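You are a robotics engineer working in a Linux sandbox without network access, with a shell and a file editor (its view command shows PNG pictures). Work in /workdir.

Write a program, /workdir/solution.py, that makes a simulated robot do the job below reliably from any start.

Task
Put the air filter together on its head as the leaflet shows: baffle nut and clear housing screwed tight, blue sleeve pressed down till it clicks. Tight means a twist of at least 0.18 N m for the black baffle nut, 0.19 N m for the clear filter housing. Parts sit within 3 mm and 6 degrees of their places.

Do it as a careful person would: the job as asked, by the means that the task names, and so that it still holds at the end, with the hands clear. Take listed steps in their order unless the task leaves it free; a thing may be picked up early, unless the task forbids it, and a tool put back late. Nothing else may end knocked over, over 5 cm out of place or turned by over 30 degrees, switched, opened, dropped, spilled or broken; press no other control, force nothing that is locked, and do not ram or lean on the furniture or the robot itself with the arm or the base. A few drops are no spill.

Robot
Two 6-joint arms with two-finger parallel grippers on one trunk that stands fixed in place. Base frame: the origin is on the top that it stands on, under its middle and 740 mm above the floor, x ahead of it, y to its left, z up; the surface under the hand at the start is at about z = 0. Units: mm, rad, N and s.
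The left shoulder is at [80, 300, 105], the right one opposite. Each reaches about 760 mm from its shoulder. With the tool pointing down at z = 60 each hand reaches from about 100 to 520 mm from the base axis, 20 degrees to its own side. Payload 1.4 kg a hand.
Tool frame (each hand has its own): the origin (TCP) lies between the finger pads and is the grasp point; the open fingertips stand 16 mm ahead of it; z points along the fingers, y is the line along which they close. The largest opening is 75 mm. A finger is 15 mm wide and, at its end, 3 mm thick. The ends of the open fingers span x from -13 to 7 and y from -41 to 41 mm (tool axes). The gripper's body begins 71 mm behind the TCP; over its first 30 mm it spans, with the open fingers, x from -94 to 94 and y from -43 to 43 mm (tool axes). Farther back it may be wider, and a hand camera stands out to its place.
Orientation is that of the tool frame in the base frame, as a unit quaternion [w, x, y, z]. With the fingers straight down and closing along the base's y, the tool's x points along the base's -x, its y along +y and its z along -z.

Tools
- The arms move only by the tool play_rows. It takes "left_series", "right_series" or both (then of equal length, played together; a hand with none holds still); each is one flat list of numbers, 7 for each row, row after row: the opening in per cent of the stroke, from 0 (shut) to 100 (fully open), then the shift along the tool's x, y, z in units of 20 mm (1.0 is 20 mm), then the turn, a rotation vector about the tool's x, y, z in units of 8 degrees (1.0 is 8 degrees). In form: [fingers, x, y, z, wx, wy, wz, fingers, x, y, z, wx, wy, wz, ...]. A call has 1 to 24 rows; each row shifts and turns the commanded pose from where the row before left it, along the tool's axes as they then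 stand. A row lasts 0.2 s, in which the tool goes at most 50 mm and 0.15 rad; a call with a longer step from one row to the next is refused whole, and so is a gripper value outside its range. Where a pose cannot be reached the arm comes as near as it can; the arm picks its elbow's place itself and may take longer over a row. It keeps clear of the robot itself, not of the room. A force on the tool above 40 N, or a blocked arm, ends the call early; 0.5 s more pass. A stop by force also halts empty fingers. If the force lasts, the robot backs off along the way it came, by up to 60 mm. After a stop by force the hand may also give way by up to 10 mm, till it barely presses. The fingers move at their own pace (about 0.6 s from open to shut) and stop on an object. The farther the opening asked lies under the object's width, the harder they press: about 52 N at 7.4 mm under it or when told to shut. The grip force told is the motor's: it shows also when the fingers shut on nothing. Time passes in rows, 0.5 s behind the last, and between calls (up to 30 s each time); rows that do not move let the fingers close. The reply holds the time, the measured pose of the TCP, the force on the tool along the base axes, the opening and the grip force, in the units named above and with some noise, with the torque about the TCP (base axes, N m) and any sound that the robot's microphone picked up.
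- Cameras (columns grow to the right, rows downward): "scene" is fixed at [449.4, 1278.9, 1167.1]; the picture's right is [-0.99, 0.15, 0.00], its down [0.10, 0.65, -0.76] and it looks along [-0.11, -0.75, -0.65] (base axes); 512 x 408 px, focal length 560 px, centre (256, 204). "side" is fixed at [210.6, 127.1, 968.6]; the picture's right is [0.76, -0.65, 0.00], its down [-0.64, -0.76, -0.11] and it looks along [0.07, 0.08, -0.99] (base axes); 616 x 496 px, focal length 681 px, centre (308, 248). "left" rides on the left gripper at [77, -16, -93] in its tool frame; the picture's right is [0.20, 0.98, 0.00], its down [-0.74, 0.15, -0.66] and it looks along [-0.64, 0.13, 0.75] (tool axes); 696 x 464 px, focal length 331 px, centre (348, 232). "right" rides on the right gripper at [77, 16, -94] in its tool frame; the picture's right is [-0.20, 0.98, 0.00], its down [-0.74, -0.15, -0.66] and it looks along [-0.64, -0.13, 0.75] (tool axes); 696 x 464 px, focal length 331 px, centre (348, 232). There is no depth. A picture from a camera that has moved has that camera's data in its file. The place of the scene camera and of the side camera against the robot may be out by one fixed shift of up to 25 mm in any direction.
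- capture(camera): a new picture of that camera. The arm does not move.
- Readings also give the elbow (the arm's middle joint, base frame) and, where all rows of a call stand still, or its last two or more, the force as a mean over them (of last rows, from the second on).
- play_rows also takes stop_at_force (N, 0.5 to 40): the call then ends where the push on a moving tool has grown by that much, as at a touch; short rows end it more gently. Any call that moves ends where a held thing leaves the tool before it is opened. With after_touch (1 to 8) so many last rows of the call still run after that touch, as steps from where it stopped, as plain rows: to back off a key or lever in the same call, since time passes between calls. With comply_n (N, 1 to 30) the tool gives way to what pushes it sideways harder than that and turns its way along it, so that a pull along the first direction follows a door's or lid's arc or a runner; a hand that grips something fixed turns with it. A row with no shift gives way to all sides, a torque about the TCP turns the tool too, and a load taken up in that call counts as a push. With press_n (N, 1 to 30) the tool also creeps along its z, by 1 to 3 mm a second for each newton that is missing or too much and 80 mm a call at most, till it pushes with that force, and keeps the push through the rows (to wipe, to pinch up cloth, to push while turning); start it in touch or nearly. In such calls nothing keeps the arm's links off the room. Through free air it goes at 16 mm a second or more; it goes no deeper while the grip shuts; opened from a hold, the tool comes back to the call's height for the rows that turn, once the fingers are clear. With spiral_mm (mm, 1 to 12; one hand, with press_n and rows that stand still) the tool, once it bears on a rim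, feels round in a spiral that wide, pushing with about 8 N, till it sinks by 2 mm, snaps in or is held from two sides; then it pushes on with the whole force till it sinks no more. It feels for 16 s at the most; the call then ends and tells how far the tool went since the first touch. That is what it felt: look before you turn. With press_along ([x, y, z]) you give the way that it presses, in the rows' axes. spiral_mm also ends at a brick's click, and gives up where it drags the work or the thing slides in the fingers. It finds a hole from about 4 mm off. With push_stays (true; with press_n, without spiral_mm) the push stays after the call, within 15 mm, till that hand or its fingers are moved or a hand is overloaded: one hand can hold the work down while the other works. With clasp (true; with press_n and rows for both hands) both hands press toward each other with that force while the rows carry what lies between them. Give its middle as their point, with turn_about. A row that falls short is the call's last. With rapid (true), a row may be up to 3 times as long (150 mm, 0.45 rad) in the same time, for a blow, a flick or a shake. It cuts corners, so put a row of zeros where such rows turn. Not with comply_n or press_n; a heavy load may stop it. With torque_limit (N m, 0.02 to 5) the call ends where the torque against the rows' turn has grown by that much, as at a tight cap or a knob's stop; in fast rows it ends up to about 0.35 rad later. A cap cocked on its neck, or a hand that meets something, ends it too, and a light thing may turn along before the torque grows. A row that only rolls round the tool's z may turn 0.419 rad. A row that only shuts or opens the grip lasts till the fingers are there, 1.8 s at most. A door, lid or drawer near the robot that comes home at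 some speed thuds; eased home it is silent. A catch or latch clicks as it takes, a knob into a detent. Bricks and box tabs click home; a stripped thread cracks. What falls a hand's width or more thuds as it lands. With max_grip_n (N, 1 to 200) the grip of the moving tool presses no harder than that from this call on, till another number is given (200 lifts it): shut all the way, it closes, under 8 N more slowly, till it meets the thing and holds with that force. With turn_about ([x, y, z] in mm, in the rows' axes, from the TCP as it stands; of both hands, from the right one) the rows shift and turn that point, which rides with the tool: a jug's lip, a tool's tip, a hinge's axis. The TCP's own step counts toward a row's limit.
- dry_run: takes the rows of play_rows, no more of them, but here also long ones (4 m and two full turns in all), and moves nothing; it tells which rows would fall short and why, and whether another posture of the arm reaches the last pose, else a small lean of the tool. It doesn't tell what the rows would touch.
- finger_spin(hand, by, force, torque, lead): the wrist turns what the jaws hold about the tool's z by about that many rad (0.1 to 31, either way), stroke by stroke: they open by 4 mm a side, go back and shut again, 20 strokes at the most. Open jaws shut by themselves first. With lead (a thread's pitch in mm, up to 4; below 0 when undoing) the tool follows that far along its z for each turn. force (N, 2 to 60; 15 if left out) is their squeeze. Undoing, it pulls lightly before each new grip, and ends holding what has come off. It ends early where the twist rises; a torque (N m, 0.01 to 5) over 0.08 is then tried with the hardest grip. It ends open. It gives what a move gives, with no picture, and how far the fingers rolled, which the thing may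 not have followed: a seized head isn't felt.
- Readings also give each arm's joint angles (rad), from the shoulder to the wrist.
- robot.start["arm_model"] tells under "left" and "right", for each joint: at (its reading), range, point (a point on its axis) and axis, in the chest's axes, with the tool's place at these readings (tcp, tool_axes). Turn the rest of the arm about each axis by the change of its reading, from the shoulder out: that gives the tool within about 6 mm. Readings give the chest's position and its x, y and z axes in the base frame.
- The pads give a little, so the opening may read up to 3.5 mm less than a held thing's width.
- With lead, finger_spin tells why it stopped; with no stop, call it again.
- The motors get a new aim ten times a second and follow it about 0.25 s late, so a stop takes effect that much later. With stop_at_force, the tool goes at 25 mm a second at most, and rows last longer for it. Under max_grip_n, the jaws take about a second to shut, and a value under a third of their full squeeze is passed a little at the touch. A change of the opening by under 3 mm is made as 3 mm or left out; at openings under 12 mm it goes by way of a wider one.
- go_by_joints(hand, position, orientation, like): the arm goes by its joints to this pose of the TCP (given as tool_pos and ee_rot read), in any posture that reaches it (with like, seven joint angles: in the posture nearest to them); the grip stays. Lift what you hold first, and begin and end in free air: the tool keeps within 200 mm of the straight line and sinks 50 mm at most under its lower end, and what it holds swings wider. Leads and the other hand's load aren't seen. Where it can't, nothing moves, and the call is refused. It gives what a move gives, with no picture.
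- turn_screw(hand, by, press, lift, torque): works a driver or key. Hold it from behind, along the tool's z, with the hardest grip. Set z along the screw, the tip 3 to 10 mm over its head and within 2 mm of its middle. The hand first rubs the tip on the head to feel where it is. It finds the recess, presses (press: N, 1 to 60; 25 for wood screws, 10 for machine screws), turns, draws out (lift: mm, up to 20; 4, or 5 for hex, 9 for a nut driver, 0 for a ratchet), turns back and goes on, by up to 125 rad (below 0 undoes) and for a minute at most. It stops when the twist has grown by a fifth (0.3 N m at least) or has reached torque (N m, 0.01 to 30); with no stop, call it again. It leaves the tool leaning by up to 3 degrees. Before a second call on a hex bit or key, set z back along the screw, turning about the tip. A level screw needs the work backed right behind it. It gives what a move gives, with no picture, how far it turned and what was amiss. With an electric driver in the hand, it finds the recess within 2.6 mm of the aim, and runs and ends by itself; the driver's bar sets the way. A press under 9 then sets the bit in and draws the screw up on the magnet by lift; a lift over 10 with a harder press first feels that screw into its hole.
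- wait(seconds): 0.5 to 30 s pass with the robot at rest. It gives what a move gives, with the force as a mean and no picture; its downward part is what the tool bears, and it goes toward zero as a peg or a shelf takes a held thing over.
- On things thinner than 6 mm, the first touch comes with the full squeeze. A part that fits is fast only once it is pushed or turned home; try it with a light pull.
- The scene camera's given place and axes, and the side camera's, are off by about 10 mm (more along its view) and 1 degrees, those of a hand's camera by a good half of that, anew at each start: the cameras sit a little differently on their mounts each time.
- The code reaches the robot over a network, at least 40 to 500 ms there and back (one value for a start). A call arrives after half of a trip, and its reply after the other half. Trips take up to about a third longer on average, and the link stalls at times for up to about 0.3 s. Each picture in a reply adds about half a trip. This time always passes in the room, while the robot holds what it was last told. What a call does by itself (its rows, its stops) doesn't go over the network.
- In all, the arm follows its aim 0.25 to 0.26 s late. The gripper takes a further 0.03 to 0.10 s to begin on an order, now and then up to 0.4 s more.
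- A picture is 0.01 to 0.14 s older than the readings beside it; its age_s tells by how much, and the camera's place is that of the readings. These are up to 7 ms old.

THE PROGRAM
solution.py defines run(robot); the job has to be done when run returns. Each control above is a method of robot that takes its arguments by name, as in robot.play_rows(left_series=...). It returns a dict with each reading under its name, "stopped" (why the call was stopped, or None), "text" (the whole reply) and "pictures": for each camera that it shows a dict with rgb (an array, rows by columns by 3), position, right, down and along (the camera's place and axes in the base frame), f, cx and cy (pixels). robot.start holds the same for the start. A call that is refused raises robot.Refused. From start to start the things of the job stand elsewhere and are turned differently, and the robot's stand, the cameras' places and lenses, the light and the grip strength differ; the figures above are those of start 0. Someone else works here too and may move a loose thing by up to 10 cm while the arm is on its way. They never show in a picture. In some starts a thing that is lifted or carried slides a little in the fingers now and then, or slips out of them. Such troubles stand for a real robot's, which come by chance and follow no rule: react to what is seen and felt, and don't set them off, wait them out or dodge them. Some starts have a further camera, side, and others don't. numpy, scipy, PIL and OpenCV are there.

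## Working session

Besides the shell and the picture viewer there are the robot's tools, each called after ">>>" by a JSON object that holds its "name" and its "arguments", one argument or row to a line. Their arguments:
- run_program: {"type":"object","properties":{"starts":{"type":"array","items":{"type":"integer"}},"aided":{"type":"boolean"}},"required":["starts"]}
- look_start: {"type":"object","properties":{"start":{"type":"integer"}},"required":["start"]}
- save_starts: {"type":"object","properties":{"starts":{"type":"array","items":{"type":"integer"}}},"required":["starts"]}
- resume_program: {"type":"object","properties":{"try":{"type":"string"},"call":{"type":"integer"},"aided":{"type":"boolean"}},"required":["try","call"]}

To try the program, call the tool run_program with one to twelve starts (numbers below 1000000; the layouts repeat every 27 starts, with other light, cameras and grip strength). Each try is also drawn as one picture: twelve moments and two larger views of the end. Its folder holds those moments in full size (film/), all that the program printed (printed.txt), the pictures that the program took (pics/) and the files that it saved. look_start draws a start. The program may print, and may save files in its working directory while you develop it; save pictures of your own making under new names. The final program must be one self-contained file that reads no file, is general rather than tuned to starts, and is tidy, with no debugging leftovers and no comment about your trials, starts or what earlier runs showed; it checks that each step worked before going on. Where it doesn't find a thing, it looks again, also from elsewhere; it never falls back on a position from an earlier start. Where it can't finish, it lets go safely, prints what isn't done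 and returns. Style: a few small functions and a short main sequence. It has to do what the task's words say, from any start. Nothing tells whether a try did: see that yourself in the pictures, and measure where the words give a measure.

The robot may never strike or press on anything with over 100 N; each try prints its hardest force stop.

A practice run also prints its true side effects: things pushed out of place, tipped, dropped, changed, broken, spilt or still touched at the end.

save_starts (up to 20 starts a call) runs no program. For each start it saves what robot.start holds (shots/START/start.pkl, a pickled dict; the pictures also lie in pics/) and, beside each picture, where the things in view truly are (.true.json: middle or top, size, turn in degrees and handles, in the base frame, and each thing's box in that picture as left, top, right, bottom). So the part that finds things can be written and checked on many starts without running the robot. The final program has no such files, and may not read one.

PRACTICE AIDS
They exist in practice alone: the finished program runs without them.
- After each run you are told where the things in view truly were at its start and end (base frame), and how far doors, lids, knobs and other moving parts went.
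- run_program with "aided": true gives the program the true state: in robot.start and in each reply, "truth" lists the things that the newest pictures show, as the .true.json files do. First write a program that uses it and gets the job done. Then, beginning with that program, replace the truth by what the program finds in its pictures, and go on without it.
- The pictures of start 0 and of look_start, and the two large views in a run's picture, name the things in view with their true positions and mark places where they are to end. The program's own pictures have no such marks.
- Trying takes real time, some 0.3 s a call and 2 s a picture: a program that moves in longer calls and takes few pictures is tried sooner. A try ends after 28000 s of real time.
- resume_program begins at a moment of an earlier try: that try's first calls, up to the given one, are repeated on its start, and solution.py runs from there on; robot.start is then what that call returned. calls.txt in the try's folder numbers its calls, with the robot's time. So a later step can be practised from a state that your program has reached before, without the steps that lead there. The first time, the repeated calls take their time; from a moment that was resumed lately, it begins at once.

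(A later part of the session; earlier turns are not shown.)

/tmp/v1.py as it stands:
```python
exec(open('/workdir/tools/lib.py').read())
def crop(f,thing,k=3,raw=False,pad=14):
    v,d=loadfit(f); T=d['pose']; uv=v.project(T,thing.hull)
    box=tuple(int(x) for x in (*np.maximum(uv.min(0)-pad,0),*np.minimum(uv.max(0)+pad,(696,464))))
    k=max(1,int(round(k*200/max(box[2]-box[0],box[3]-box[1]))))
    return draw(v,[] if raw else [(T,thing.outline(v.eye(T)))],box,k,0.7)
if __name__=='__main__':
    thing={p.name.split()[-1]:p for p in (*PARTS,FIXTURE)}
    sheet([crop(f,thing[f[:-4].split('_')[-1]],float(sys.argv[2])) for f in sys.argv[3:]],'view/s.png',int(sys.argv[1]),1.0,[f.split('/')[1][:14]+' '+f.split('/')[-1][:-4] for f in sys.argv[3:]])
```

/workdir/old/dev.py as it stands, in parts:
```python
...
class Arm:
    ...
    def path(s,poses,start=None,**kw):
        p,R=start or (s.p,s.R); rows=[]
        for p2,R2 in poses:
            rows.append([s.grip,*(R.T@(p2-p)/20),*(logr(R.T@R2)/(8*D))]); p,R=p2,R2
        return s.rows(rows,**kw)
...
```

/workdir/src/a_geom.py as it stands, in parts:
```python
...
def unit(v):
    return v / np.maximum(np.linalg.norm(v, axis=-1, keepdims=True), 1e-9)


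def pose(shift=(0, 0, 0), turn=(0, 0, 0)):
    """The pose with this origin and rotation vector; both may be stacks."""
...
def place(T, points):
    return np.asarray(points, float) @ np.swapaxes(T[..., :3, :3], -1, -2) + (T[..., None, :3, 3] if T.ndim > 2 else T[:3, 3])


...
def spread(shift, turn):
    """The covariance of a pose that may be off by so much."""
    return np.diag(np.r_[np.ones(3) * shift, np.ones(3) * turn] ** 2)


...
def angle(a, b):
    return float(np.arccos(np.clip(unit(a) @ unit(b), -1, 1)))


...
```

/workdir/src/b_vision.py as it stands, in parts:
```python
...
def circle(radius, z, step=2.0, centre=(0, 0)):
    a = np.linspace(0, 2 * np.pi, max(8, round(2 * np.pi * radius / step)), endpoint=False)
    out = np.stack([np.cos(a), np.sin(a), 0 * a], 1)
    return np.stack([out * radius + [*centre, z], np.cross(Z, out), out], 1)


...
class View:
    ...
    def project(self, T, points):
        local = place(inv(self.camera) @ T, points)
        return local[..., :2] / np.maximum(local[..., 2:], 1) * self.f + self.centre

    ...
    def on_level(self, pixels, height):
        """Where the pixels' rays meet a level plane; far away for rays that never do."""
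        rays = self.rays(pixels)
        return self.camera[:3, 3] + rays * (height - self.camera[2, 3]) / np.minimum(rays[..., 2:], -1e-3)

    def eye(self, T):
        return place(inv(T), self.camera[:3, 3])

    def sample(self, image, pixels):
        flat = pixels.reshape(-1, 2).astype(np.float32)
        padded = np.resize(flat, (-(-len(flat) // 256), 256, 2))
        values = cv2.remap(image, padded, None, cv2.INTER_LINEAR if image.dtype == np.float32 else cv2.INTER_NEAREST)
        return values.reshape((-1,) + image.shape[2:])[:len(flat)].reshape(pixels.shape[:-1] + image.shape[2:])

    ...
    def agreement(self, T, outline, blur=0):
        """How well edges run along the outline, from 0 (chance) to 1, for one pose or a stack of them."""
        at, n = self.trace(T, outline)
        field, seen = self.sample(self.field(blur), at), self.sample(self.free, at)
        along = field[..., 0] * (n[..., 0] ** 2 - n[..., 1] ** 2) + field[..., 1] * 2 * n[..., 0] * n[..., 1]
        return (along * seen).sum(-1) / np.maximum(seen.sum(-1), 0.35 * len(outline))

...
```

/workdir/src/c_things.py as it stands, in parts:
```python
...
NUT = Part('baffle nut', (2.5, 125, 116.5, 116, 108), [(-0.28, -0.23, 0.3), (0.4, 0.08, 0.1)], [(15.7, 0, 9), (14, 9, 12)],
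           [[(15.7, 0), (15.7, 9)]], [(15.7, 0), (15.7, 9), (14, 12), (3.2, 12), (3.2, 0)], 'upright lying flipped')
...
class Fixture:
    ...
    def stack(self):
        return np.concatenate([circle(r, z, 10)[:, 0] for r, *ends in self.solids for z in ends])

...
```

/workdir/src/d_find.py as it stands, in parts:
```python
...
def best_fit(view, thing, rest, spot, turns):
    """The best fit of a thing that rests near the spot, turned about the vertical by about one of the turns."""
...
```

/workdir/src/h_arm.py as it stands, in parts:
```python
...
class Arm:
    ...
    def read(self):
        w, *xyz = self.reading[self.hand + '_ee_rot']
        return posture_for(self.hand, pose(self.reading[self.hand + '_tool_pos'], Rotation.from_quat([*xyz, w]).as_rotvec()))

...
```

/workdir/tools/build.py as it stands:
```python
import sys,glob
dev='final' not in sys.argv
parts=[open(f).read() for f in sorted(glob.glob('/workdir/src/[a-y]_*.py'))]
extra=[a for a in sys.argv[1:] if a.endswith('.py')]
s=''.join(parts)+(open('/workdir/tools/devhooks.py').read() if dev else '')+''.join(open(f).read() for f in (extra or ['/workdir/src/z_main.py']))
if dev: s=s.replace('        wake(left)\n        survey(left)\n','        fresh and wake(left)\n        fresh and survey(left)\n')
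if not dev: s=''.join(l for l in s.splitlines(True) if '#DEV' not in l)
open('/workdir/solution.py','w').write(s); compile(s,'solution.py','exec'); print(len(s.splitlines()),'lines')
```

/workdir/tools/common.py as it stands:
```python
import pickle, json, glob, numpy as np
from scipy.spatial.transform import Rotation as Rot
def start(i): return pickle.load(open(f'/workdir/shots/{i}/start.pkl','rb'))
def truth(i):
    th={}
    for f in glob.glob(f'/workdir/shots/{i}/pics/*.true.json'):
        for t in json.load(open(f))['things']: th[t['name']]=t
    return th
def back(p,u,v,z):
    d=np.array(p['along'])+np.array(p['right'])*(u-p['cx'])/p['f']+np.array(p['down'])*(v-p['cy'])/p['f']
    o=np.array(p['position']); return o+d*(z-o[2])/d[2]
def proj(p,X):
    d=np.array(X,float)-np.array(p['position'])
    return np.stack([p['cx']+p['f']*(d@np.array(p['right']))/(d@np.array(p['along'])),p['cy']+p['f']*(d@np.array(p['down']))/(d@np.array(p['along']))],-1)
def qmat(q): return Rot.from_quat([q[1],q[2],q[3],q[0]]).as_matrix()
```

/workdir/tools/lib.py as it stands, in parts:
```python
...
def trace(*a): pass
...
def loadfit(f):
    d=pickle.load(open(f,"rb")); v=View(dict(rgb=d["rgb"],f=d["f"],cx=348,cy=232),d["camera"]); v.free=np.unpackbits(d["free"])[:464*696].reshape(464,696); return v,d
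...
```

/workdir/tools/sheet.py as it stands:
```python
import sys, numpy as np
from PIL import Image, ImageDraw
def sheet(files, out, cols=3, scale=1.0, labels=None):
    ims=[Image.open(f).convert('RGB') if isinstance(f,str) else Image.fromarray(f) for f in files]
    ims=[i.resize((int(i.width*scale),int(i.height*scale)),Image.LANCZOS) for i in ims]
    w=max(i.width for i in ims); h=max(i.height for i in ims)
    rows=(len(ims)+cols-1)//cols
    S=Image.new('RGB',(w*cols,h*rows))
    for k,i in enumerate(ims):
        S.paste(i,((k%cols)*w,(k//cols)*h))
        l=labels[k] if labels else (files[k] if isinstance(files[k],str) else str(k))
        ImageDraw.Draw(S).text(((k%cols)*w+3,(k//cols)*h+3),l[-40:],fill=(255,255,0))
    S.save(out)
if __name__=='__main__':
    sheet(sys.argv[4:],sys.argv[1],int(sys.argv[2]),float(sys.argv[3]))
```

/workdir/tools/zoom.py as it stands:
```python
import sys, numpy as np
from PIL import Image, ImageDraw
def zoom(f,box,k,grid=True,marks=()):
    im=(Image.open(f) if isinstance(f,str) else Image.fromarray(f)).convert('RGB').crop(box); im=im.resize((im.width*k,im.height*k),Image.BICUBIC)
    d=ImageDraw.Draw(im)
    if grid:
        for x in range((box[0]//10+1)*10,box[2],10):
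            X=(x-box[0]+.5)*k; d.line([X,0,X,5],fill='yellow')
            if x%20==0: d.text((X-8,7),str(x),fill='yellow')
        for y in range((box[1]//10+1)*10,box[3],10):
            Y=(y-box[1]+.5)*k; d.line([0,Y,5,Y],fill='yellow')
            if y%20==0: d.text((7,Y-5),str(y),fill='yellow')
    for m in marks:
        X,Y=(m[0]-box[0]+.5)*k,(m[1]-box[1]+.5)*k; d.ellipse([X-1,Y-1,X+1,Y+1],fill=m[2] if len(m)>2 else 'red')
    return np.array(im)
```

```bash
cd /workdir; cat /tmp/t5.py; cat /tmp/v2.py; ls runs/028_start273/fits | grep -i nut; W=200 tools/lg runs/028_start273 "slipped" | head -60
```

```text
exec(open('/workdir/tools/lib.py').read())
import os
from multiprocessing import Pool
fs=[]
for d in sorted(glob.glob('/workdir/runs/02[12358]_start*')):
    al=sorted(glob.glob(d+'/fits/*_nut.pkl'))
    for f in al:
        if 'sight' in f: continue
        dd=pickle.load(open(f,'rb'))
        if abs(dd['prior'][2,3])<1e-6 and dd['share']>0.35 and int(os.path.basename(f)[:3])>27: fs.append(f)
def one(f):
    v,d=loadfit(f); T=d['pose']; out=[]
    for rest in (NUT.rests[0],NUT.rests[2]):
        fit=best_fit(v,NUT,rest,T[:3,3]*[1,1,0],[0]); out+=[fit.share,fit.samples,fit.pose[2,3]]
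    return f,np.linalg.norm(v.eye(T)),*out
if __name__=='__main__':
    R=Pool(2).map(one,fs)
    R.sort(key=lambda r:r[2]-r[5])
    print(len(R))
    for r in R[:30]+R[-3:]: print(r[0][14:],'dist %.0f up %.2f %d %.1f  flip %.2f %d %.1f'%r[1:])
exec(open('/tmp/v1.py').read().split("if __name__")[0])
thing={p.name.split()[-1]:p for p in (*PARTS,FIXTURE)}
fs=sys.argv[3:]
ims=[];names=[]
for f in fs:
    t=thing[f[:-4].split('_')[-1]]
    ims+=[crop(f,t,float(sys.argv[2]),True),crop(f,t,float(sys.argv[2]))]; names+=[f.split('/')[1][:14]+' '+f.split('/')[-1][:-4]]*2
sheet(ims,'view/s.png',int(sys.argv[1]),1.0,names)
025_008_nut.jpg
025_008_nut.pkl
088_037_nut.jpg
088_037_nut.pkl
088_sight_nut.pkl
091_038_nut.jpg
091_038_nut.pkl
093_039_nut.jpg
093_039_nut.pkl
098_040_nut.jpg
098_040_nut.pkl
098_041_nut.jpg
098_041_nut.pkl
101_043_nut.jpg
101_043_nut.pkl
101_044_nut.jpg
101_044_nut.pkl
103_sight_nut.pkl
105_045_nut.jpg
105_045_nut.pkl
105_sight_nut.pkl
108_046_nut.jpg
108_046_nut.pkl
108_sight_nut.pkl
111_047_nut.jpg
111_047_nut.pkl
114_048_nut.jpg
114_048_nut.pkl
119_049_nut.jpg
119_049_nut.pkl
119_050_nut.jpg
119_050_nut.pkl
121_051_nut.jpg
121_051_nut.pkl
121_052_nut.jpg
121_052_nut.pkl
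123_054_nut.jpg
123_054_nut.pkl
123_055_nut.jpg
123_055_nut.pkl
135_058_nut.jpg
135_058_nut.pkl
199_061_nut.jpg
199_061_nut.pkl
runs/028_start273
TROUBLE baffle nut it slipped out of the fingers
travel left [0.3 0. 1.56 1.26 1.43 0.36] 2 short 0
#100 t=144 l p3 [333.9 174.1 195.4] F -3.3 1.9 -2.6 M 0.02 -0.04 -0.04 op 0.0 42.5 
 m head share 0.84 [-2.33 0.33 -0.88 0.11 0.34 -0.16] chi 1
INSPECT baffle nut 0.24 [0.08 0.04 111.32 -0.11 0.02 0.]
INSPECT baffle nut 0.30 [2.82 2.8 104.76 1.93 -9.36 0.02]
travel left [0.24 -0.2 1.8 1.44 1.55 0.4] 2 short 0
#102 t=146 l p4 [248.4 229. 172.8] F 3.1 -0.7 3.3 M -0.05 -0.02 -0.07 op 0.0 43.5 
 sight baffle nut 0.51 [277.35 265.39 4.57] 1.0
travel left [0.1 -0.06 1.69 1.41 1.68 0.42] 2 short 0
#104 t=148 l p2 [293.3 278.5 168.6] F -3.9 0.4 -3.0 M -0.04 0.04 -0.05 op 0.0 43.0 
 sight baffle nut 0.49 [278.41 267.98 0.09] 1.0
 m nut share 0.57 [2.14 0.72 0.22 -0.03 -0.05 -0.] chi 0
 at baffle nut [279.21 266.26 6.]
PLAN baffle nut -2.8 tilt 22 
#106 t=150 l p1 max_grip_n=60 [294.1 278.9 168.2] F -2.9 -1.0 -2.7 M -0.04 0.02 0.03 op 49.8 0.1 
travel left [0.33 -0.46 2.28 1.03 1.83 0.71] 2 short 0
#107 t=151 l p3 [248.3 250.8 97.4] F 1.9 -1.3 1.5 M -0.05 0.09 0.02 op 49.8 0.1 
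 confirm 0.54 [275.63 265.08 3.39]
 m nut share 0.43 [2.97 1.15 -0.03 0.03 0.03 -0.] chi 0
 at baffle nut [278.71 266.11 6.]
#109 t=153 l p4 [266.4 262. 44.] F -1.1 -0.3 -0.4 M -0.02 -0.04 0.01 op 49.8 0.0 
#110 t=154 l p1 [266.1 260.4 43.8] F -2.1 1.6 -1.1 M 0.02 0.0 0.06 op 49.8 0.0 
 m nut share 0.42 [-3.35 -1.4 -0.25 -0.09 0.2 -0.05] chi 2
#112 t=155 l p2 [269.5 262.7 27.] F -0.7 -1.0 1.2 M 0.02 0.02 0.06 op 49.8 0.0 
#113 t=156 l p1 [270.5 261.9 25.] F 1.1 -1.2 1.8 M 0.04 0.0 0.06 op 49.8 0.1 
 m nut share 0.42 [-0.84 0.16 -0.04 0.03 0.03 0.01] chi 0
#115 t=157 l p1 [273.1 264.2 18.9] F -0.2 -1.1 2.2 M 0.04 0.03 0.04 op 49.8 0.1 
#116 t=159 l p1 max_grip_n=45 [272.5 264.6 17.9] F 3.2 -0.9 2.0 M 0.02 0.06 0.05 op 30.8 44.2 
#117 t=159 l p1 [273.8 264.2 27.2] F 0.3 -0.8 -2.7 M 0.0 -0.06 0.05 op 30.8 44.4 
#118 t=161 l p4 [242.8 251.1 96.2] F 0.7 0.7 -1.8 M -0.02 -0.03 -0.06 op 30.8 44.0 
 m nut share 0.43 [-0.17 -0.44 0.69 0.17 -1.9 -0.01] chi 2
 m nut share 0.45 [-0.85 -0.45 1.14 0.18 -2.07 -0.01] chi 1
travel left [0.44 0.06 1.68 1.05 1.56 -0.03] 4 short 0
#120 t=164 l p10 [356.7 161. 147.5] rel [1.9 0.7 130.] F 2.5 -1.2 1.4 M 0.04 0.04 0.0 op 30.8 44.7 
 TRUTH middle [4. 1. 135.] tilt 178 believed [0.9 1.9 136.] tilt 0.2 lower face [0.9 1.9 130.]
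 TRUTH middle [4. 1. 135.] tilt 178 believed [0.9 1.9 136.] tilt 0.2 lower face [0.9 1.9 130.]
 m nut share 0.55 [-0.05 0.12 0.1 0.1 0.23 -0.] chi 0
 m nut share 0.59 [3.44 0.38 -1.55 0.01 4.28 -0.01] chi 2
 m head share 0.75 [-0.33 0.28 -0.42 0.07 0.15 -0.13] chi 1
align miss [2.15 0.7 130.52]
#122 t=166 l p1 [355.7 160. 141.9] rel [0.4 0.7 124.5] F 3.8 -2.7 2.1 M 0.08 0.07 0.08 op 30.8 44.1 
 TRUTH middle [3. -1. 129.] tilt 178 believed [-0.2 0.8 130.5] tilt 0.2 lower face [-0.2 0.8 124.5]
 TRUTH middle [2. -1. 128.] tilt 178 believed [-0.2 0.8 130.5] tilt 0.2 lower face [-0.2 0.8 124.5]
 m nut share 0.58 [-0.12 0.02 0.08 0.08 0.12 -0.] chi 0
 m nut share 0.53 [-1.85 -0.08 1.1 0.11 1.15 -0.01] chi 0
 m head share 0.75 [1.04 0.41 0.03 0.04 -0. 0.16] chi 2
align miss [-0.39 0.56 124.52]
CHECKPOINT over_nut call 123
#124 t=167 l p1 [355. 158.9 135.9] rel [-1. 0.5 118.6] F 3.3 -1.1 2.3 M 0.01 0.07 0.0 op 30.8 44.5 
 TRUTH middle [3. -1. 123.] tilt 178 believed [-1.1 -0.4 124.6] tilt 0.2 lower face [-1.1 -0.4 118.6]
#125 t=168 l p1 [357. 159. 135.1] rel [0.6 -0.9 117.8] F 2.0 -0.5 1.6 M 0.01 0.04 -0.01 op 30.8 43.3 
 TRUTH middle [4. -1. 122.] tilt 179 believed [1. -0.3 123.8] tilt 0.3 lower face [1. -0.3 117.8]
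#126 t=169 l p1 [355.8 159.5 133.] rel [0.1 0.3 115.7] F 4.4 -2.7 2.3 M 0.03 0.08 -0.01 op 30.8 44.3 
 TRUTH middle [3. -1. 120.] tilt 179 believed [-0.2 0.3 121.7] tilt 0.2 lower face [-0.2 0.3 115.7]
#127 t=170 l p5 press_n=4 [355.7 159.3 132.5] rel [-0.1 0.2 115.2] F 1.0 -0.7 4.6 M 0.08 0.04 0.03 op 30.8 44.4 
 TRUTH middle [3. -1. 120.] tilt 179 believed [-0.3 0.1 121.2] tilt 0.4 lower face [-0.2 0.1 115.2]
#128 t=187 l p2 press_n=5 spiral_mm=4 [352.8 161.9 129.5] rel [-0.3 3.3 112.3] F 1.1 -5.3 7.6 M 0.5 -0.23 -0.01 op 30.8 43.2 {'the left tool went since the first touch': [-2.9, 1.0, -2.5]}
 TRUTH middle [1. 0. 119.] tilt 180 believed [-2.8 2.3 118.3] tilt 2.9 lower face [-2.5 2.2 112.3]
```

```bash
cd /workdir; python3 tools/build.py; D=runs/028_start273/fits; python3 /tmp/v2.py 4 5 $D/088_037_nut.pkl $D/091_038_nut.pkl $D/093_039_nut.pkl $D/105_045_nut.pkl $D/108_046_nut.pkl $D/111_047_nut.pkl $D/114_048_nut.pkl $D/119_049_nut.pkl; cat tools/lib.py; cat /tmp/v1.py
```

```text
1517 lines
import glob,sys,pickle,json
sys.path[:0]=['/workdir/tools']
for _f in sorted(glob.glob('/workdir/src/[a-y]_*.py')): exec(compile(open(_f).read(),_f,'exec'))
from common import start, truth
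from zoom import zoom
from sheet import sheet
from PIL import Image
np.set_printoptions(precision=2,suppress=True,linewidth=170)
def loadpic(path):
    p=json.load(open(path[:-4]+'.json')); p['rgb']=np.array(Image.open(path).convert('RGB')); return p
def draw(view,items,box=None,k=2,gamma=0.8):
    im=(255*(np.clip(view.rgb,0,255)/255)**gamma).astype(np.uint8); marks=[]
    for it in items:
        T,o=it[:2]; uv=view.project(T,o[:,0] if o.ndim==3 else o); fr=view.sample(view.free,uv)
        marks+=[(u,v,(it[2] if len(it)>2 else 'lime') if f else 'red') for (u,v),f in zip(uv,fr)]
    return zoom(im,box or (0,0,im.shape[1],im.shape[0]),k,marks=marks)
def toolpose(r,h):
    q=r[h+'_ee_rot']; return pose(r[h+'_tool_pos'],Rotation.from_quat([q[1],q[2],q[3],q[0]]).as_rotvec())
NAMES={'white swirl ring':RING,'bronze filter element':ELEMENT,'black baffle nut':NUT,'clear filter housing':HOUSING,'blue guard sleeve':SLEEVE}
def snaps(d,h='left'): return [pickle.load(open(f,'rb')) for f in sorted(glob.glob(f'{d}/snap_{h}_*.pkl'))]
def survey_views(d):
    S=snaps(d); ms=[fit_mount(s['pic'],s['r']['left_opening'],1) for s in S[:3]]; m=max(ms,key=lambda m:m[1])[0]
    return [hand_view(s['pic'],toolpose(s['r'],'left'),m,s['r']['left_opening'],1) if s['cam']=='left' else View(s['pic']) for s in S[3:]],ms
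def true_pose(t):
    p=NAMES[t['name']]
    if t['tilt']<45: return pose(np.array(t['centre'])-p.height/2*Z)
    a=np.array([np.cos(t['yaw']*DEG),np.sin(t['yaw']*DEG),0]); return frame(np.array(t['centre'])-50*a,a,Z)

def true_pose(t):
    p=NAMES[t['name']]
    if t['tilt']<45: return pose(np.array(t['centre'])-p.height/2*Z)
    y=(t['yaw']+SIGN*90)*DEG; a=np.array([np.cos(y),np.sin(y),0]); return frame(np.array(t['centre'])-50*a,a,Z)
SIGN=-1
def note(*a): pass
def trace(*a): pass
def keep(*a): pass
def sketch(*a): pass
def checkpoint(*a,**k): pass
_CALLS=[0]
def loadfit(f):
    d=pickle.load(open(f,"rb")); v=View(dict(rgb=d["rgb"],f=d["f"],cx=348,cy=232),d["camera"]); v.free=np.unpackbits(d["free"])[:464*696].reshape(464,696); return v,d
FIX={0:(262,118,46),1:(286,127,90),2:(325,128,45),3:(359,155,45),4:(362,164,45),5:(262,72,45),6:(362,155,45),7:(350,162,45),8:(297,95,45),9:(345,140,45),10:(280,175,45),11:(362,165,45),12:(360,157,45),13:(297,90,45),14:(322,115,45),15:(345,205,45),16:(360,130,45),17:(330,180,45),18:(345,150,45),19:(363,161,45),20:(365,155,45),21:(250,95,90),22:(292,89,45),23:(350,205,45),24:(378,178,45),25:(369,173,45),26:(400,10,0)}
class FakeRobot:
    def __init__(s,n): s.start=start(n)
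def fake(n):
    tr=truth(n); L=tr['filter leaflet']; F=FIXTURE; F.mounted=(); x,y,a=FIX[n%27]
    places={LEAFLET:on_table([*L['centre'][:2],L['yaw']*DEG])@LEAFLET_FACE,F:on_table([x,y,a*DEG])}
    for k,p in NAMES.items():
        T=true_pose(tr[k]); places[p]=T if p is not HOUSING else on_table([*tr[k]['centre'][:2],(tr[k]['yaw']-90)*DEG])@p.rests[0]
    r=FakeRobot(n); a,b=Arm(r,'left',places),Arm(r,'right',places); a.other,b.other=b,a
    return a,b,F
def teleport(arm,q):
    T=tool_at(arm.hand,np.array(q)); x,y,z,w=Rotation.from_matrix(T[:3,:3]).as_quat()
    arm.reading=dict(arm.reading); arm.reading[arm.hand+'_tool_pos']=T[:3,3]; arm.reading[arm.hand+'_ee_rot']=[w,x,y,z]
exec(open('/workdir/tools/lib.py').read())
def crop(f,thing,k=3,raw=False,pad=14):
    v,d=loadfit(f); T=d['pose']; uv=v.project(T,thing.hull)
    box=tuple(int(x) for x in (*np.maximum(uv.min(0)-pad,0),*np.minimum(uv.max(0)+pad,(696,464))))
    k=max(1,int(round(k*200/max(box[2]-box[0],box[3]-box[1]))))
    return draw(v,[] if raw else [(T,thing.outline(v.eye(T)))],box,k,0.7)
if __name__=='__main__':
    thing={p.name.split()[-1]:p for p in (*PARTS,FIXTURE)}
    sheet([crop(f,thing[f[:-4].split('_')[-1]],float(sys.argv[2])) for f in sys.argv[3:]],'view/s.png',int(sys.argv[1]),1.0,[f.split('/')[1][:14]+' '+f.split('/')[-1][:-4] for f in sys.argv[3:]])
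```

View /workdir/view/s.png

```text
read_image /workdir/view/s.png failed: ret.returncode=1, ret.stderr=b'convert: the picture is 4160x4080 pixels; each side may be at most 4096\n'
```

```bash
cd /workdir; D=runs/028_start273/fits; python3 /tmp/v2.py 4 1.8 $D/088_037_nut.pkl $D/091_038_nut.pkl $D/093_039_nut.pkl $D/105_045_nut.pkl $D/108_046_nut.pkl $D/111_047_nut.pkl $D/114_048_nut.pkl $D/119_049_nut.pkl
```

```text
(no output)
```

View /workdir/view/s.png

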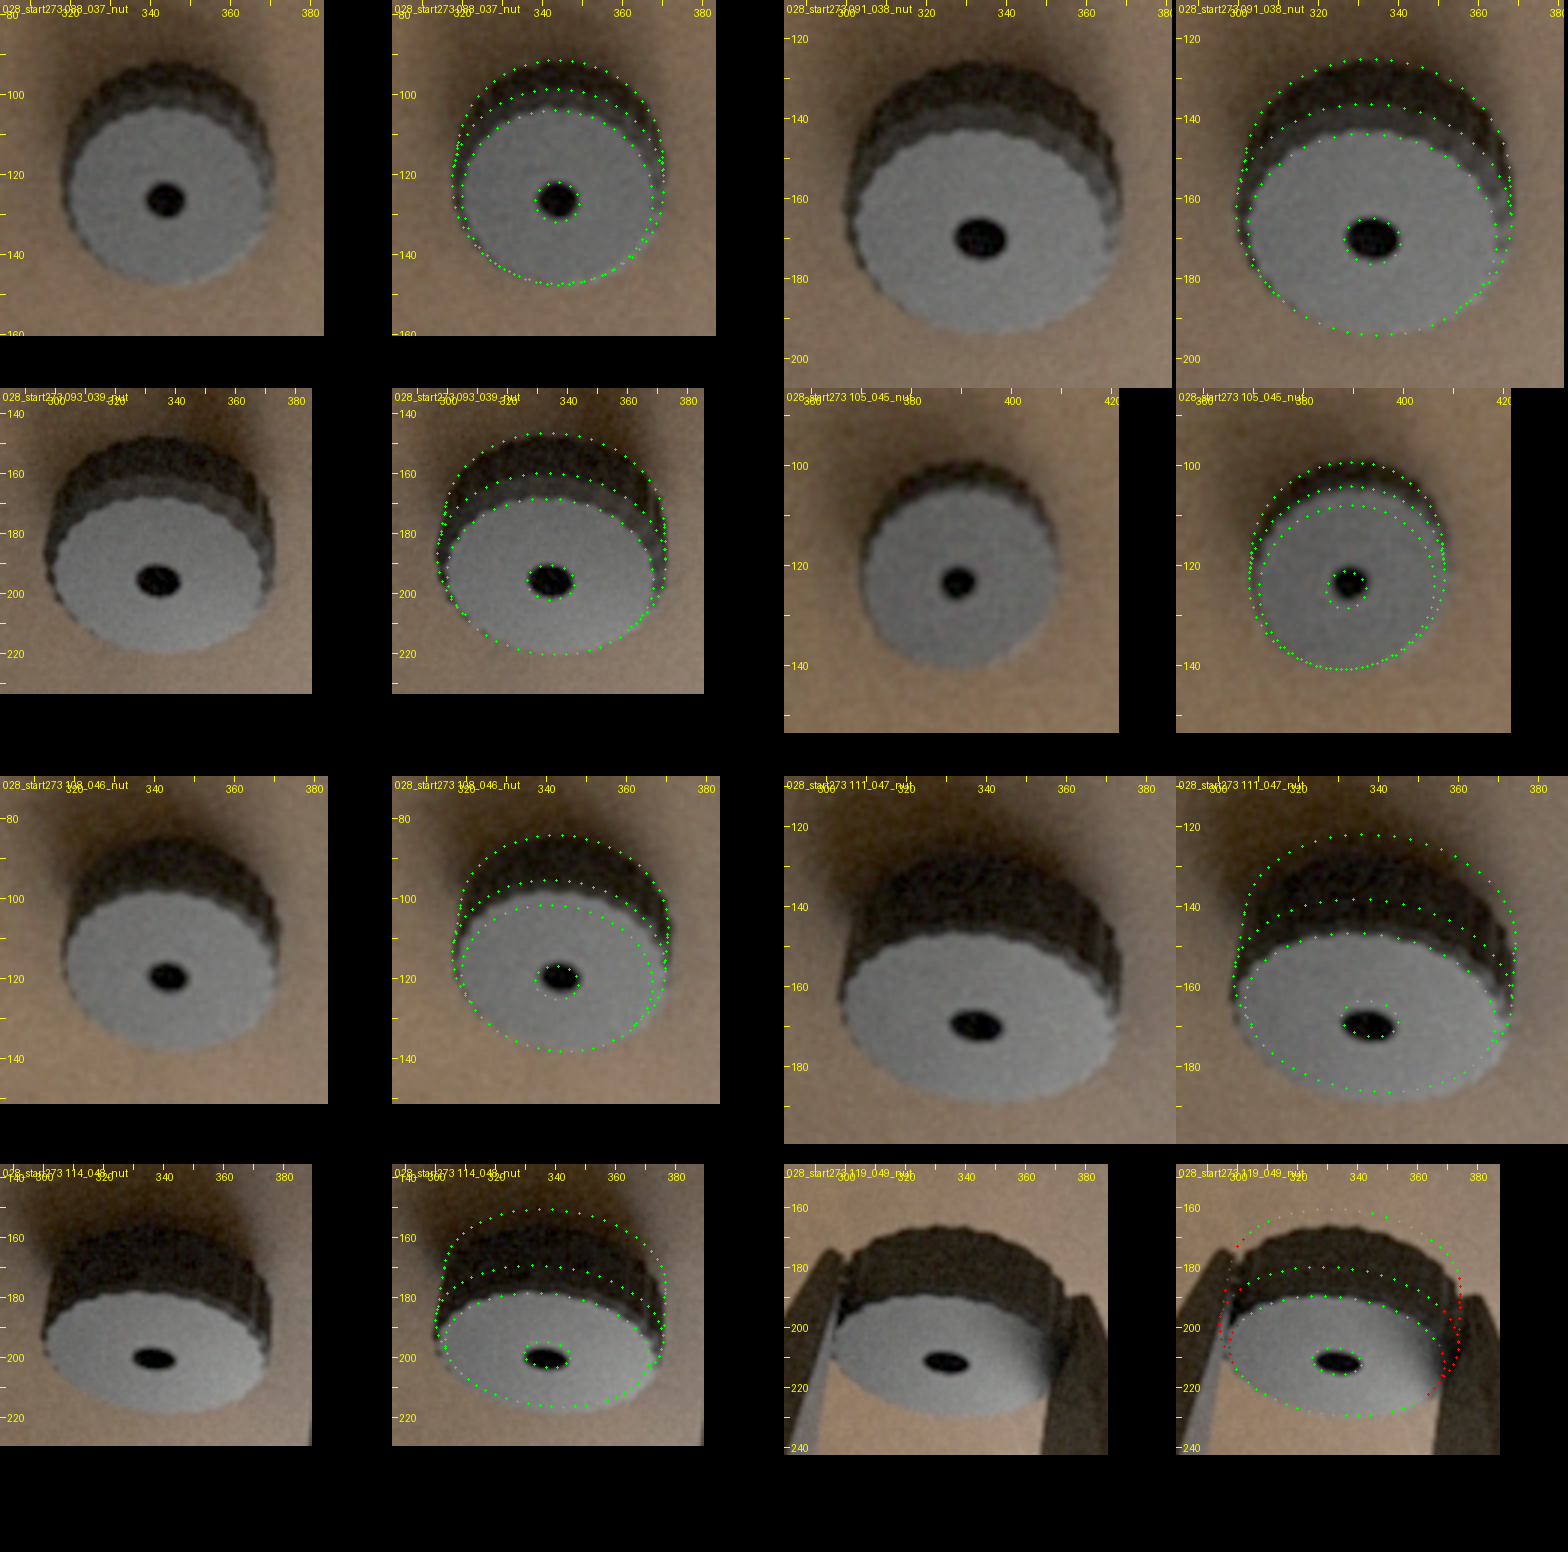

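```bash
cd /workdir; cat > /tmp/t6.py <<'EOF'
exec(open('/workdir/tools/lib.py').read())
import os
from multiprocessing import Pool
fs=[]
for d in sorted(glob.glob('/workdir/runs/0[12]?_start*')):
    if int(d.split('/')[-1][:3])<17: continue
    al=sorted(glob.glob(d+'/fits/*_nut.pkl'))
    for f in al:
        if 'sight' in f: continue
        dd=pickle.load(open(f,'rb'))
        if abs(dd['prior'][2,3])<1e-6 and dd['share']>0.35 and int(os.path.basename(f)[:3])>27: fs.append(f)
def one(f):
    v,d=loadfit(f); T=d['pose']
    fit=best_fit(v,NUT,NUT.rests[0],T[:3,3]*[1,1,0],[0]); T=fit.pose; e=v.eye(T)
    out=[]
    for r,z in ((14,12),(15.7,9)):
        c=circle(r,z,1); c=c[c[:,2]@unit(e*[1,1,0])>0.5]
        out.append(v.agreement(T,c))
    a=np.arctan2(e[1],e[0])+np.linspace(-0.9,0.9,19); u=np.stack([np.cos(a),np.sin(a),0*a],1)
    prof=[np.median(v.sample(v.smooth.mean(2),v.project(T,r*u+z*Z))) for r,z in ((10,12),(13,12),(14.6,11),(14.85,10.5),(15.1,10),(15.7,7.5),(15.7,5))]
    return f,np.linalg.norm(e),np.degrees(angle(e,Z)),fit.share,*out,np.array(prof)
if __name__=='__main__':
    R=Pool(2).map(one,fs)
    pickle.dump(R,open('/tmp/t6.pkl','wb'))
    R.sort(key=lambda r:min(r[4],r[5]))
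    print(len(R))
    for r in R[:30]+R[-3:]: print(r[0][14:].ljust(36),'dist %.0f ang %.0f up %.2f arcs %.2f %.2f'%r[1:6],r[6].round(0))
EOF
python3 /tmp/t6.py
```

```text
214
028_start273/fits/108_046_nut.pkl    dist 209 ang 47 up 0.55 arcs 0.01 0.89 [82. 80. 80. 80. 79. 17.  9.]
028_start273/fits/114_048_nut.pkl    dist 142 ang 51 up 0.54 arcs 0.93 0.03 [86. 79. 12.  8.  8.  7.  6.]
028_start273/fits/111_047_nut.pkl    dist 155 ang 47 up 0.54 arcs 0.93 0.06 [81. 75. 14.  9.  8.  7.  6.]
021_start243/fits/090_039_nut.pkl    dist 160 ang 36 up 0.75 arcs 0.20 0.84 [39. 40. 41. 40. 40. 18. 17.]
023_start265/fits/096_036_nut.pkl    dist 150 ang 44 up 0.68 arcs 0.29 0.73 [41. 42. 34. 34. 36. 14. 14.]
025_start296/fits/158_058_nut.pkl    dist 138 ang 74 up 0.69 arcs 0.92 0.31 [91. 86. 32. 34. 33. 12. 12.]
028_start280/fits/159_049_nut.pkl    dist 154 ang 28 up 0.74 arcs 0.31 0.79 [50. 49. 53. 54. 54. 26. 24.]
023_start265/fits/098_037_nut.pkl    dist 133 ang 48 up 0.62 arcs 0.33 0.67 [34. 41. 35. 35. 37. 15. 14.]
025_start268/fits/095_038_nut.pkl    dist 155 ang 49 up 0.73 arcs 0.35 0.71 [27. 34. 39. 38. 38. 20. 18.]
021_start224/fits/087_038_nut.pkl    dist 141 ang 41 up 0.67 arcs 0.36 0.65 [26. 28. 28. 29. 29. 14. 11.]
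023_start261/fits/090_036_nut.pkl    dist 214 ang 36 up 0.79 arcs 0.37 0.76 [30. 30. 31. 31. 33. 11. 11.]
028_start270/fits/087_035_nut.pkl    dist 201 ang 28 up 0.77 arcs 0.39 0.84 [55. 56. 54. 55. 55. 30. 26.]
028_start278/fits/094_035_nut.pkl    dist 143 ang 38 up 0.67 arcs 0.39 0.86 [50. 53. 55. 54. 55. 24. 23.]
022_start258/fits/084_037_nut.pkl    dist 170 ang 38 up 0.64 arcs 0.39 0.87 [34. 34. 33. 33. 33. 13. 11.]
023_start228/fits/102_039_nut.pkl    dist 156 ang 43 up 0.73 arcs 0.40 0.82 [36. 37. 34. 34. 34. 12. 11.]
022_start257/fits/105_048_nut.pkl    dist 143 ang 39 up 0.70 arcs 0.41 0.79 [34. 35. 39. 39. 38. 16. 15.]
020_start228/fits/146_047_nut.pkl    dist 211 ang 34 up 0.78 arcs 0.42 0.81 [37. 38. 33. 33. 33. 13. 12.]
022_start252/fits/092_034_nut.pkl    dist 141 ang 47 up 0.71 arcs 0.42 0.77 [23. 24. 26. 26. 26. 11. 10.]
020_start228/fits/149_048_nut.pkl    dist 157 ang 43 up 0.78 arcs 0.43 0.82 [37. 37. 34. 35. 35. 12. 12.]
022_start228/fits/086_037_nut.pkl    dist 211 ang 35 up 0.76 arcs 0.43 0.76 [41. 42. 39. 39. 39. 18. 15.]
028_start280/fits/162_050_nut.pkl    dist 139 ang 32 up 0.74 arcs 0.43 0.77 [42. 43. 51. 51. 52. 24. 23.]
023_start264/fits/089_036_nut.pkl    dist 208 ang 29 up 0.78 arcs 0.44 0.81 [49. 52. 57. 58. 58. 32. 28.]
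021_start228/fits/082_036_nut.pkl    dist 157 ang 42 up 0.77 arcs 0.44 0.80 [39. 40. 38. 38. 38. 14. 13.]
022_start228/fits/090_038_nut.pkl    dist 156 ang 43 up 0.75 arcs 0.44 0.82 [37. 38. 36. 36. 36. 14. 12.]
023_start261/fits/094_037_nut.pkl    dist 160 ang 44 up 0.74 arcs 0.44 0.80 [30. 29. 32. 34. 34. 12. 10.]
021_start228/fits/080_035_nut.pkl    dist 211 ang 36 up 0.79 arcs 0.44 0.78 [36. 36. 33. 33. 33. 14. 13.]
026_start269/fits/112_007_nut.pkl    dist 135 ang 70 up 0.60 arcs 0.94 0.45 [142. 143.  23.  23.  23.  15.  13.]
023_start250/fits/106_041_nut.pkl    dist 205 ang 28 up 0.80 arcs 0.45 0.86 [44. 45. 44. 44. 44. 22. 20.]
021_start243/fits/087_038_nut.pkl    dist 207 ang 27 up 0.76 arcs 0.45 0.85 [41. 42. 37. 37. 36. 18. 16.]
022_start250/fits/085_035_nut.pkl    dist 209 ang 28 up 0.79 arcs 0.45 0.83 [41. 41. 44. 44. 42. 21. 19.]
025_start269/fits/324_083_nut.pkl    dist 408 ang 48 up 0.83 arcs 0.98 0.95 [181. 168.  84.  70.  60.  28.  24.]
025_start296/fits/135_051_nut.pkl    dist 352 ang 44 up 0.88 arcs 0.98 0.95 [127. 122.  63.  55.  51.  21.  18.]
023_start266/fits/102_037_nut.pkl    dist 394 ang 50 up 0.86 arcs 0.97 0.97 [98. 93. 67. 61. 54. 21. 14.]
```

```bash
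cd /workdir; cat > /tmp/t6.py <<'EOF'
exec(open('/workdir/tools/lib.py').read())
import os
from multiprocessing import Pool
fs=[]
for d in sorted(glob.glob('/workdir/runs/0[123]?_start*')):
    if int(d.split('/')[-1][:3])<17: continue
    al=sorted(glob.glob(d+'/fits/*_nut.pkl'))
    for f in al:
        if 'sight' in f: continue
        dd=pickle.load(open(f,'rb'))
        if abs(dd['prior'][2,3])<1e-6 and dd['share']>0.35 and int(os.path.basename(f)[:3])>27: fs.append(f)
def one(f):
    v,d=loadfit(f); T=d['pose']
    fit=best_fit(v,NUT,NUT.rests[0],T[:3,3]*[1,1,0],[0]); T=fit.pose
    hole=circle(2.9,12,0.5)
    T=v.fit(T,lambda e:hole,T,spread((3,3,0.01),1e-4),(4,3,2)).pose
    top=place(T,12*Z); top=v.on_level(v.project(np.eye(4),top),12); T=pose(top*[1,1,0])
    e=v.eye(T)
    rs=np.arange(12.5,17.6,0.25); out=[]
    for r in rs:
        c=circle(r,12,1); c=c[c[:,2]@unit(e*[1,1,0])<-0.3]
        at,n=v.trace(T,c); a,b=(v.sample(v.smooth,at+k*n) for k in (-0.6,0.6))
        out.append(np.median(np.linalg.norm((a-b)/(a+b+50).mean(1,keepdims=True),axis=1)))
    out=np.array(out)
    return f,np.linalg.norm(e),np.degrees(angle(e,Z)),fit.share,rs[out.argmax()],(out*100).round(0).astype(int)
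if __name__=='__main__':
    R=Pool(2).map(one,fs)
    R.sort(key=lambda r:-r[4])
    print(len(R))
    for r in R[:24]+R[-5:]: print(r[0][14:].ljust(36),'dist %.0f ang %.0f up %.2f r %.2f'%r[1:5],r[5])
EOF
python3 /tmp/t6.py
```

```text
214
022_start253/fits/092_042_nut.pkl    dist 207 ang 21 up 0.78 r 15.75 [0 1 1 2 4 5 6 6 8 8 7 7 8 9 7 5 3 2 1 1 1]
021_start243/fits/087_038_nut.pkl    dist 211 ang 28 up 0.76 r 15.25 [1 1 2 2 3 4 5 5 6 7 9 9 7 5 3 2 2 1 1 1 1]
022_start256/fits/093_041_nut.pkl    dist 206 ang 27 up 0.79 r 15.25 [1 1 2 4 5 6 5 5 4 5 5 6 5 3 3 2 2 1 1 1 1]
028_start273/fits/088_037_nut.pkl    dist 216 ang 28 up 0.77 r 15.25 [1 2 3 3 4 4 4 4 4 4 5 5 4 4 3 2 2 1 1 1 1]
028_start273/fits/108_046_nut.pkl    dist 213 ang 42 up 0.55 r 15.25 [1 1 1 2 2 3 3 4 4 4 4 4 4 4 3 3 2 2 1 1 1]
028_start273/fits/111_047_nut.pkl    dist 159 ang 49 up 0.54 r 15.25 [1 1 1 2 2 2 3 3 4 4 5 5 4 4 3 2 2 1 1 1 1]
028_start280/fits/156_048_nut.pkl    dist 214 ang 22 up 0.84 r 15.25 [ 1  1  2  3  5  7  8  7  6  6  8 10  9  8  6  3  2  1  1  1  1]
020_start216/fits/091_037_nut.pkl    dist 207 ang 28 up 0.75 r 15.00 [1 1 2 3 3 4 5 5 6 6 6 6 5 4 3 2 2 1 1 1 1]
020_start231/fits/099_036_nut.pkl    dist 211 ang 27 up 0.79 r 15.00 [1 1 2 3 4 5 6 6 6 6 7 6 5 4 3 2 2 1 1 1 1]
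022_start250/fits/085_035_nut.pkl    dist 214 ang 29 up 0.79 r 15.00 [1 1 1 2 3 3 4 4 4 5 6 5 5 4 3 3 2 2 1 1 1]
022_start253/fits/096_044_nut.pkl    dist 134 ang 31 up 0.73 r 15.00 [ 0  1  1  2  3  4  6  7  9  9 10  8  5  3  2  2  1  1  1  1  1]
023_start250/fits/106_041_nut.pkl    dist 211 ang 29 up 0.80 r 15.00 [1 1 1 2 3 3 4 4 6 7 7 7 6 4 3 2 2 1 1 1 1]
023_start262/fits/084_037_nut.pkl    dist 215 ang 37 up 0.76 r 15.00 [1 2 3 3 4 5 6 6 6 6 6 5 4 3 3 2 2 1 1 1 1]
023_start263/fits/085_037_nut.pkl    dist 222 ang 29 up 0.84 r 15.00 [1 2 2 3 4 5 6 6 6 6 7 7 5 5 4 3 2 1 1 1 1]
028_start278/fits/091_034_nut.pkl    dist 194 ang 27 up 0.81 r 15.00 [1 1 1 2 3 4 4 5 6 7 7 7 6 4 3 2 2 2 1 1 2]
028_start278/fits/103_037_nut.pkl    dist 192 ang 30 up 0.77 r 15.00 [1 1 2 3 4 5 5 7 8 8 9 8 6 4 3 2 2 2 1 1 1]
020_start224/fits/091_041_nut.pkl    dist 209 ang 28 up 0.79 r 14.75 [1 2 3 4 5 6 8 8 9 9 9 7 6 4 3 3 2 1 1 1 1]
021_start224/fits/082_036_nut.pkl    dist 209 ang 29 up 0.81 r 14.75 [1 2 3 4 5 7 8 9 9 9 8 8 6 5 3 2 2 2 1 1 1]
022_start251/fits/087_038_nut.pkl    dist 209 ang 27 up 0.78 r 14.75 [1 1 2 3 4 5 6 6 6 7 7 6 5 5 3 2 2 1 1 1 1]
022_start258/fits/081_036_nut.pkl    dist 223 ang 31 up 0.70 r 14.75 [2 2 3 3 4 5 5 6 7 8 7 6 5 4 4 3 2 2 1 1 1]
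023_start260/fits/088_037_nut.pkl    dist 219 ang 29 up 0.76 r 14.75 [1 2 3 4 5 5 6 6 6 6 6 5 6 5 4 2 2 1 1 1 1]
023_start264/fits/089_036_nut.pkl    dist 210 ang 30 up 0.78 r 14.75 [1 2 3 4 5 6 7 7 8 8 8 7 6 4 3 2 2 1 1 1 1]
023_start266/fits/107_039_nut.pkl    dist 161 ang 36 up 0.79 r 14.75 [0 1 1 1 2 3 4 4 4 4 4 4 3 2 1 1 1 1 0 1 1]
025_start296/fits/148_055_nut.pkl    dist 343 ang 39 up 0.84 r 14.75 [3 4 5 5 6 6 6 6 7 7 6 6 5 4 3 2 2 2 1 1 1]
028_start272/fits/112_044_nut.pkl    dist 138 ang 39 up 0.67 r 13.25 [ 7 10 13 16 16 15 13 10  7  5  3  2  2  1  1  1  1  1  1  1  1]
025_start296/fits/151_056_nut.pkl    dist 202 ang 63 up 0.80 r 12.75 [8 9 9 9 9 9 8 7 6 4 4 3 3 2 2 1 1 1 1 1 1]
025_start296/fits/154_057_nut.pkl    dist 143 ang 69 up 0.67 r 12.75 [8 8 8 8 7 7 6 5 5 4 4 3 3 2 2 2 2 1 1 1 1]
025_start296/fits/158_058_nut.pkl    dist 126 ang 73 up 0.69 r 12.75 [9 9 9 9 8 7 6 6 5 5 5 4 4 4 3 3 3 2 2 2 2]
025_start269/fits/238_063_nut.pkl    dist 397 ang 48 up 0.86 r 12.50 [0 0 0 0 0 0 0 0 0 0 0 0 0 0 0 0 0 0 0 0 0]
```

```bash
cd /workdir; python3 - <<'EOF'
s=open('/tmp/t6.py').read()
a=s.index("    top=place"); b=s.index("if __name__")
s=s[:a]+'''    e=v.eye(T)
    prof=[]
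    for r,z in ((9,12),(15.3,9.8),(15.7,5)):
        c=circle(r,z,1); c=c[c[:,2]@unit(e*[1,1,0])>0.7,0]
        prof.append(np.median(v.sample(v.smooth,v.project(T,c)).mean(1)))
    return f,np.linalg.norm(e),np.degrees(angle(e,Z)),fit.share,(prof[1]+3)/(prof[2]+3),np.array(prof).round(0)
'''+s[b:].replace('-r[4]','r[4]')
open('/tmp/t6.py','w').write(s)
EOF
python3 /tmp/t6.py
```

```text
214
028_start273/fits/111_047_nut.pkl    dist 156 ang 47 up 0.54 r 1.19 [83.  8.  6.]
028_start273/fits/114_048_nut.pkl    dist 143 ang 51 up 0.54 r 1.19 [88.  8.  6.]
020_start224/fits/105_046_nut.pkl    dist 138 ang 49 up 0.59 r 1.45 [33. 56. 38.]
022_start253/fits/096_044_nut.pkl    dist 131 ang 31 up 0.73 r 1.47 [41. 51. 34.]
028_start280/fits/156_048_nut.pkl    dist 208 ang 21 up 0.84 r 1.50 [53. 42. 27.]
025_start269/fits/167_052_nut.pkl    dist 172 ang 34 up 0.75 r 1.52 [92. 33. 21.]
028_start281/fits/093_038_nut.pkl    dist 206 ang 36 up 0.82 r 1.52 [53. 58. 37.]
022_start253/fits/092_042_nut.pkl    dist 201 ang 21 up 0.78 r 1.53 [59. 66. 42.]
028_start281/fits/095_039_nut.pkl    dist 155 ang 44 up 0.76 r 1.54 [43. 50. 32.]
023_start260/fits/088_037_nut.pkl    dist 215 ang 27 up 0.76 r 1.57 [71. 26. 16.]
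026_start269/fits/112_007_nut.pkl    dist 134 ang 70 up 0.60 r 1.57 [145.  23.  14.]
028_start277/fits/098_043_nut.pkl    dist 210 ang 29 up 0.77 r 1.58 [62. 70. 43.]
025_start269/fits/226_060_nut.pkl    dist 170 ang 33 up 0.75 r 1.58 [106.  36.  22.]
028_start273/fits/088_037_nut.pkl    dist 212 ang 26 up 0.77 r 1.60 [67. 17.  9.]
025_start269/fits/243_064_nut.pkl    dist 174 ang 35 up 0.76 r 1.60 [98. 34. 20.]
028_start272/fits/105_042_nut.pkl    dist 210 ang 28 up 0.72 r 1.61 [60. 29. 17.]
020_start224/fits/103_045_nut.pkl    dist 158 ang 44 up 0.68 r 1.63 [36. 57. 34.]
028_start281/fits/097_040_nut.pkl    dist 138 ang 49 up 0.69 r 1.64 [39. 51. 30.]
025_start269/fits/148_048_nut.pkl    dist 171 ang 36 up 0.77 r 1.65 [102.  35.  20.]
021_start248/fits/084_036_nut.pkl    dist 165 ang 43 up 0.82 r 1.66 [51. 63. 37.]
025_start269/fits/092_040_nut.pkl    dist 173 ang 34 up 0.75 r 1.67 [106.  34.  19.]
028_start280/fits/162_050_nut.pkl    dist 139 ang 32 up 0.74 r 1.68 [42. 42. 24.]
021_start217/fits/131_054_nut.pkl    dist 139 ang 57 up 0.66 r 1.68 [40. 51. 29.]
023_start250/fits/106_041_nut.pkl    dist 205 ang 28 up 0.80 r 1.68 [45. 36. 20.]
025_start296/fits/154_057_nut.pkl    dist 149 ang 71 up 0.67 r 2.70 [102.  43.  14.]
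022_start217/fits/104_044_nut.pkl    dist 159 ang 45 up 0.80 r 2.74 [39. 49. 16.]
021_start217/fits/097_042_nut.pkl    dist 143 ang 50 up 0.68 r 2.75 [32. 44. 14.]
025_start296/fits/151_056_nut.pkl    dist 210 ang 66 up 0.80 r 2.99 [115.  62.  19.]
023_start266/fits/102_037_nut.pkl    dist 394 ang 50 up 0.86 r 3.07 [98. 46. 13.]
```

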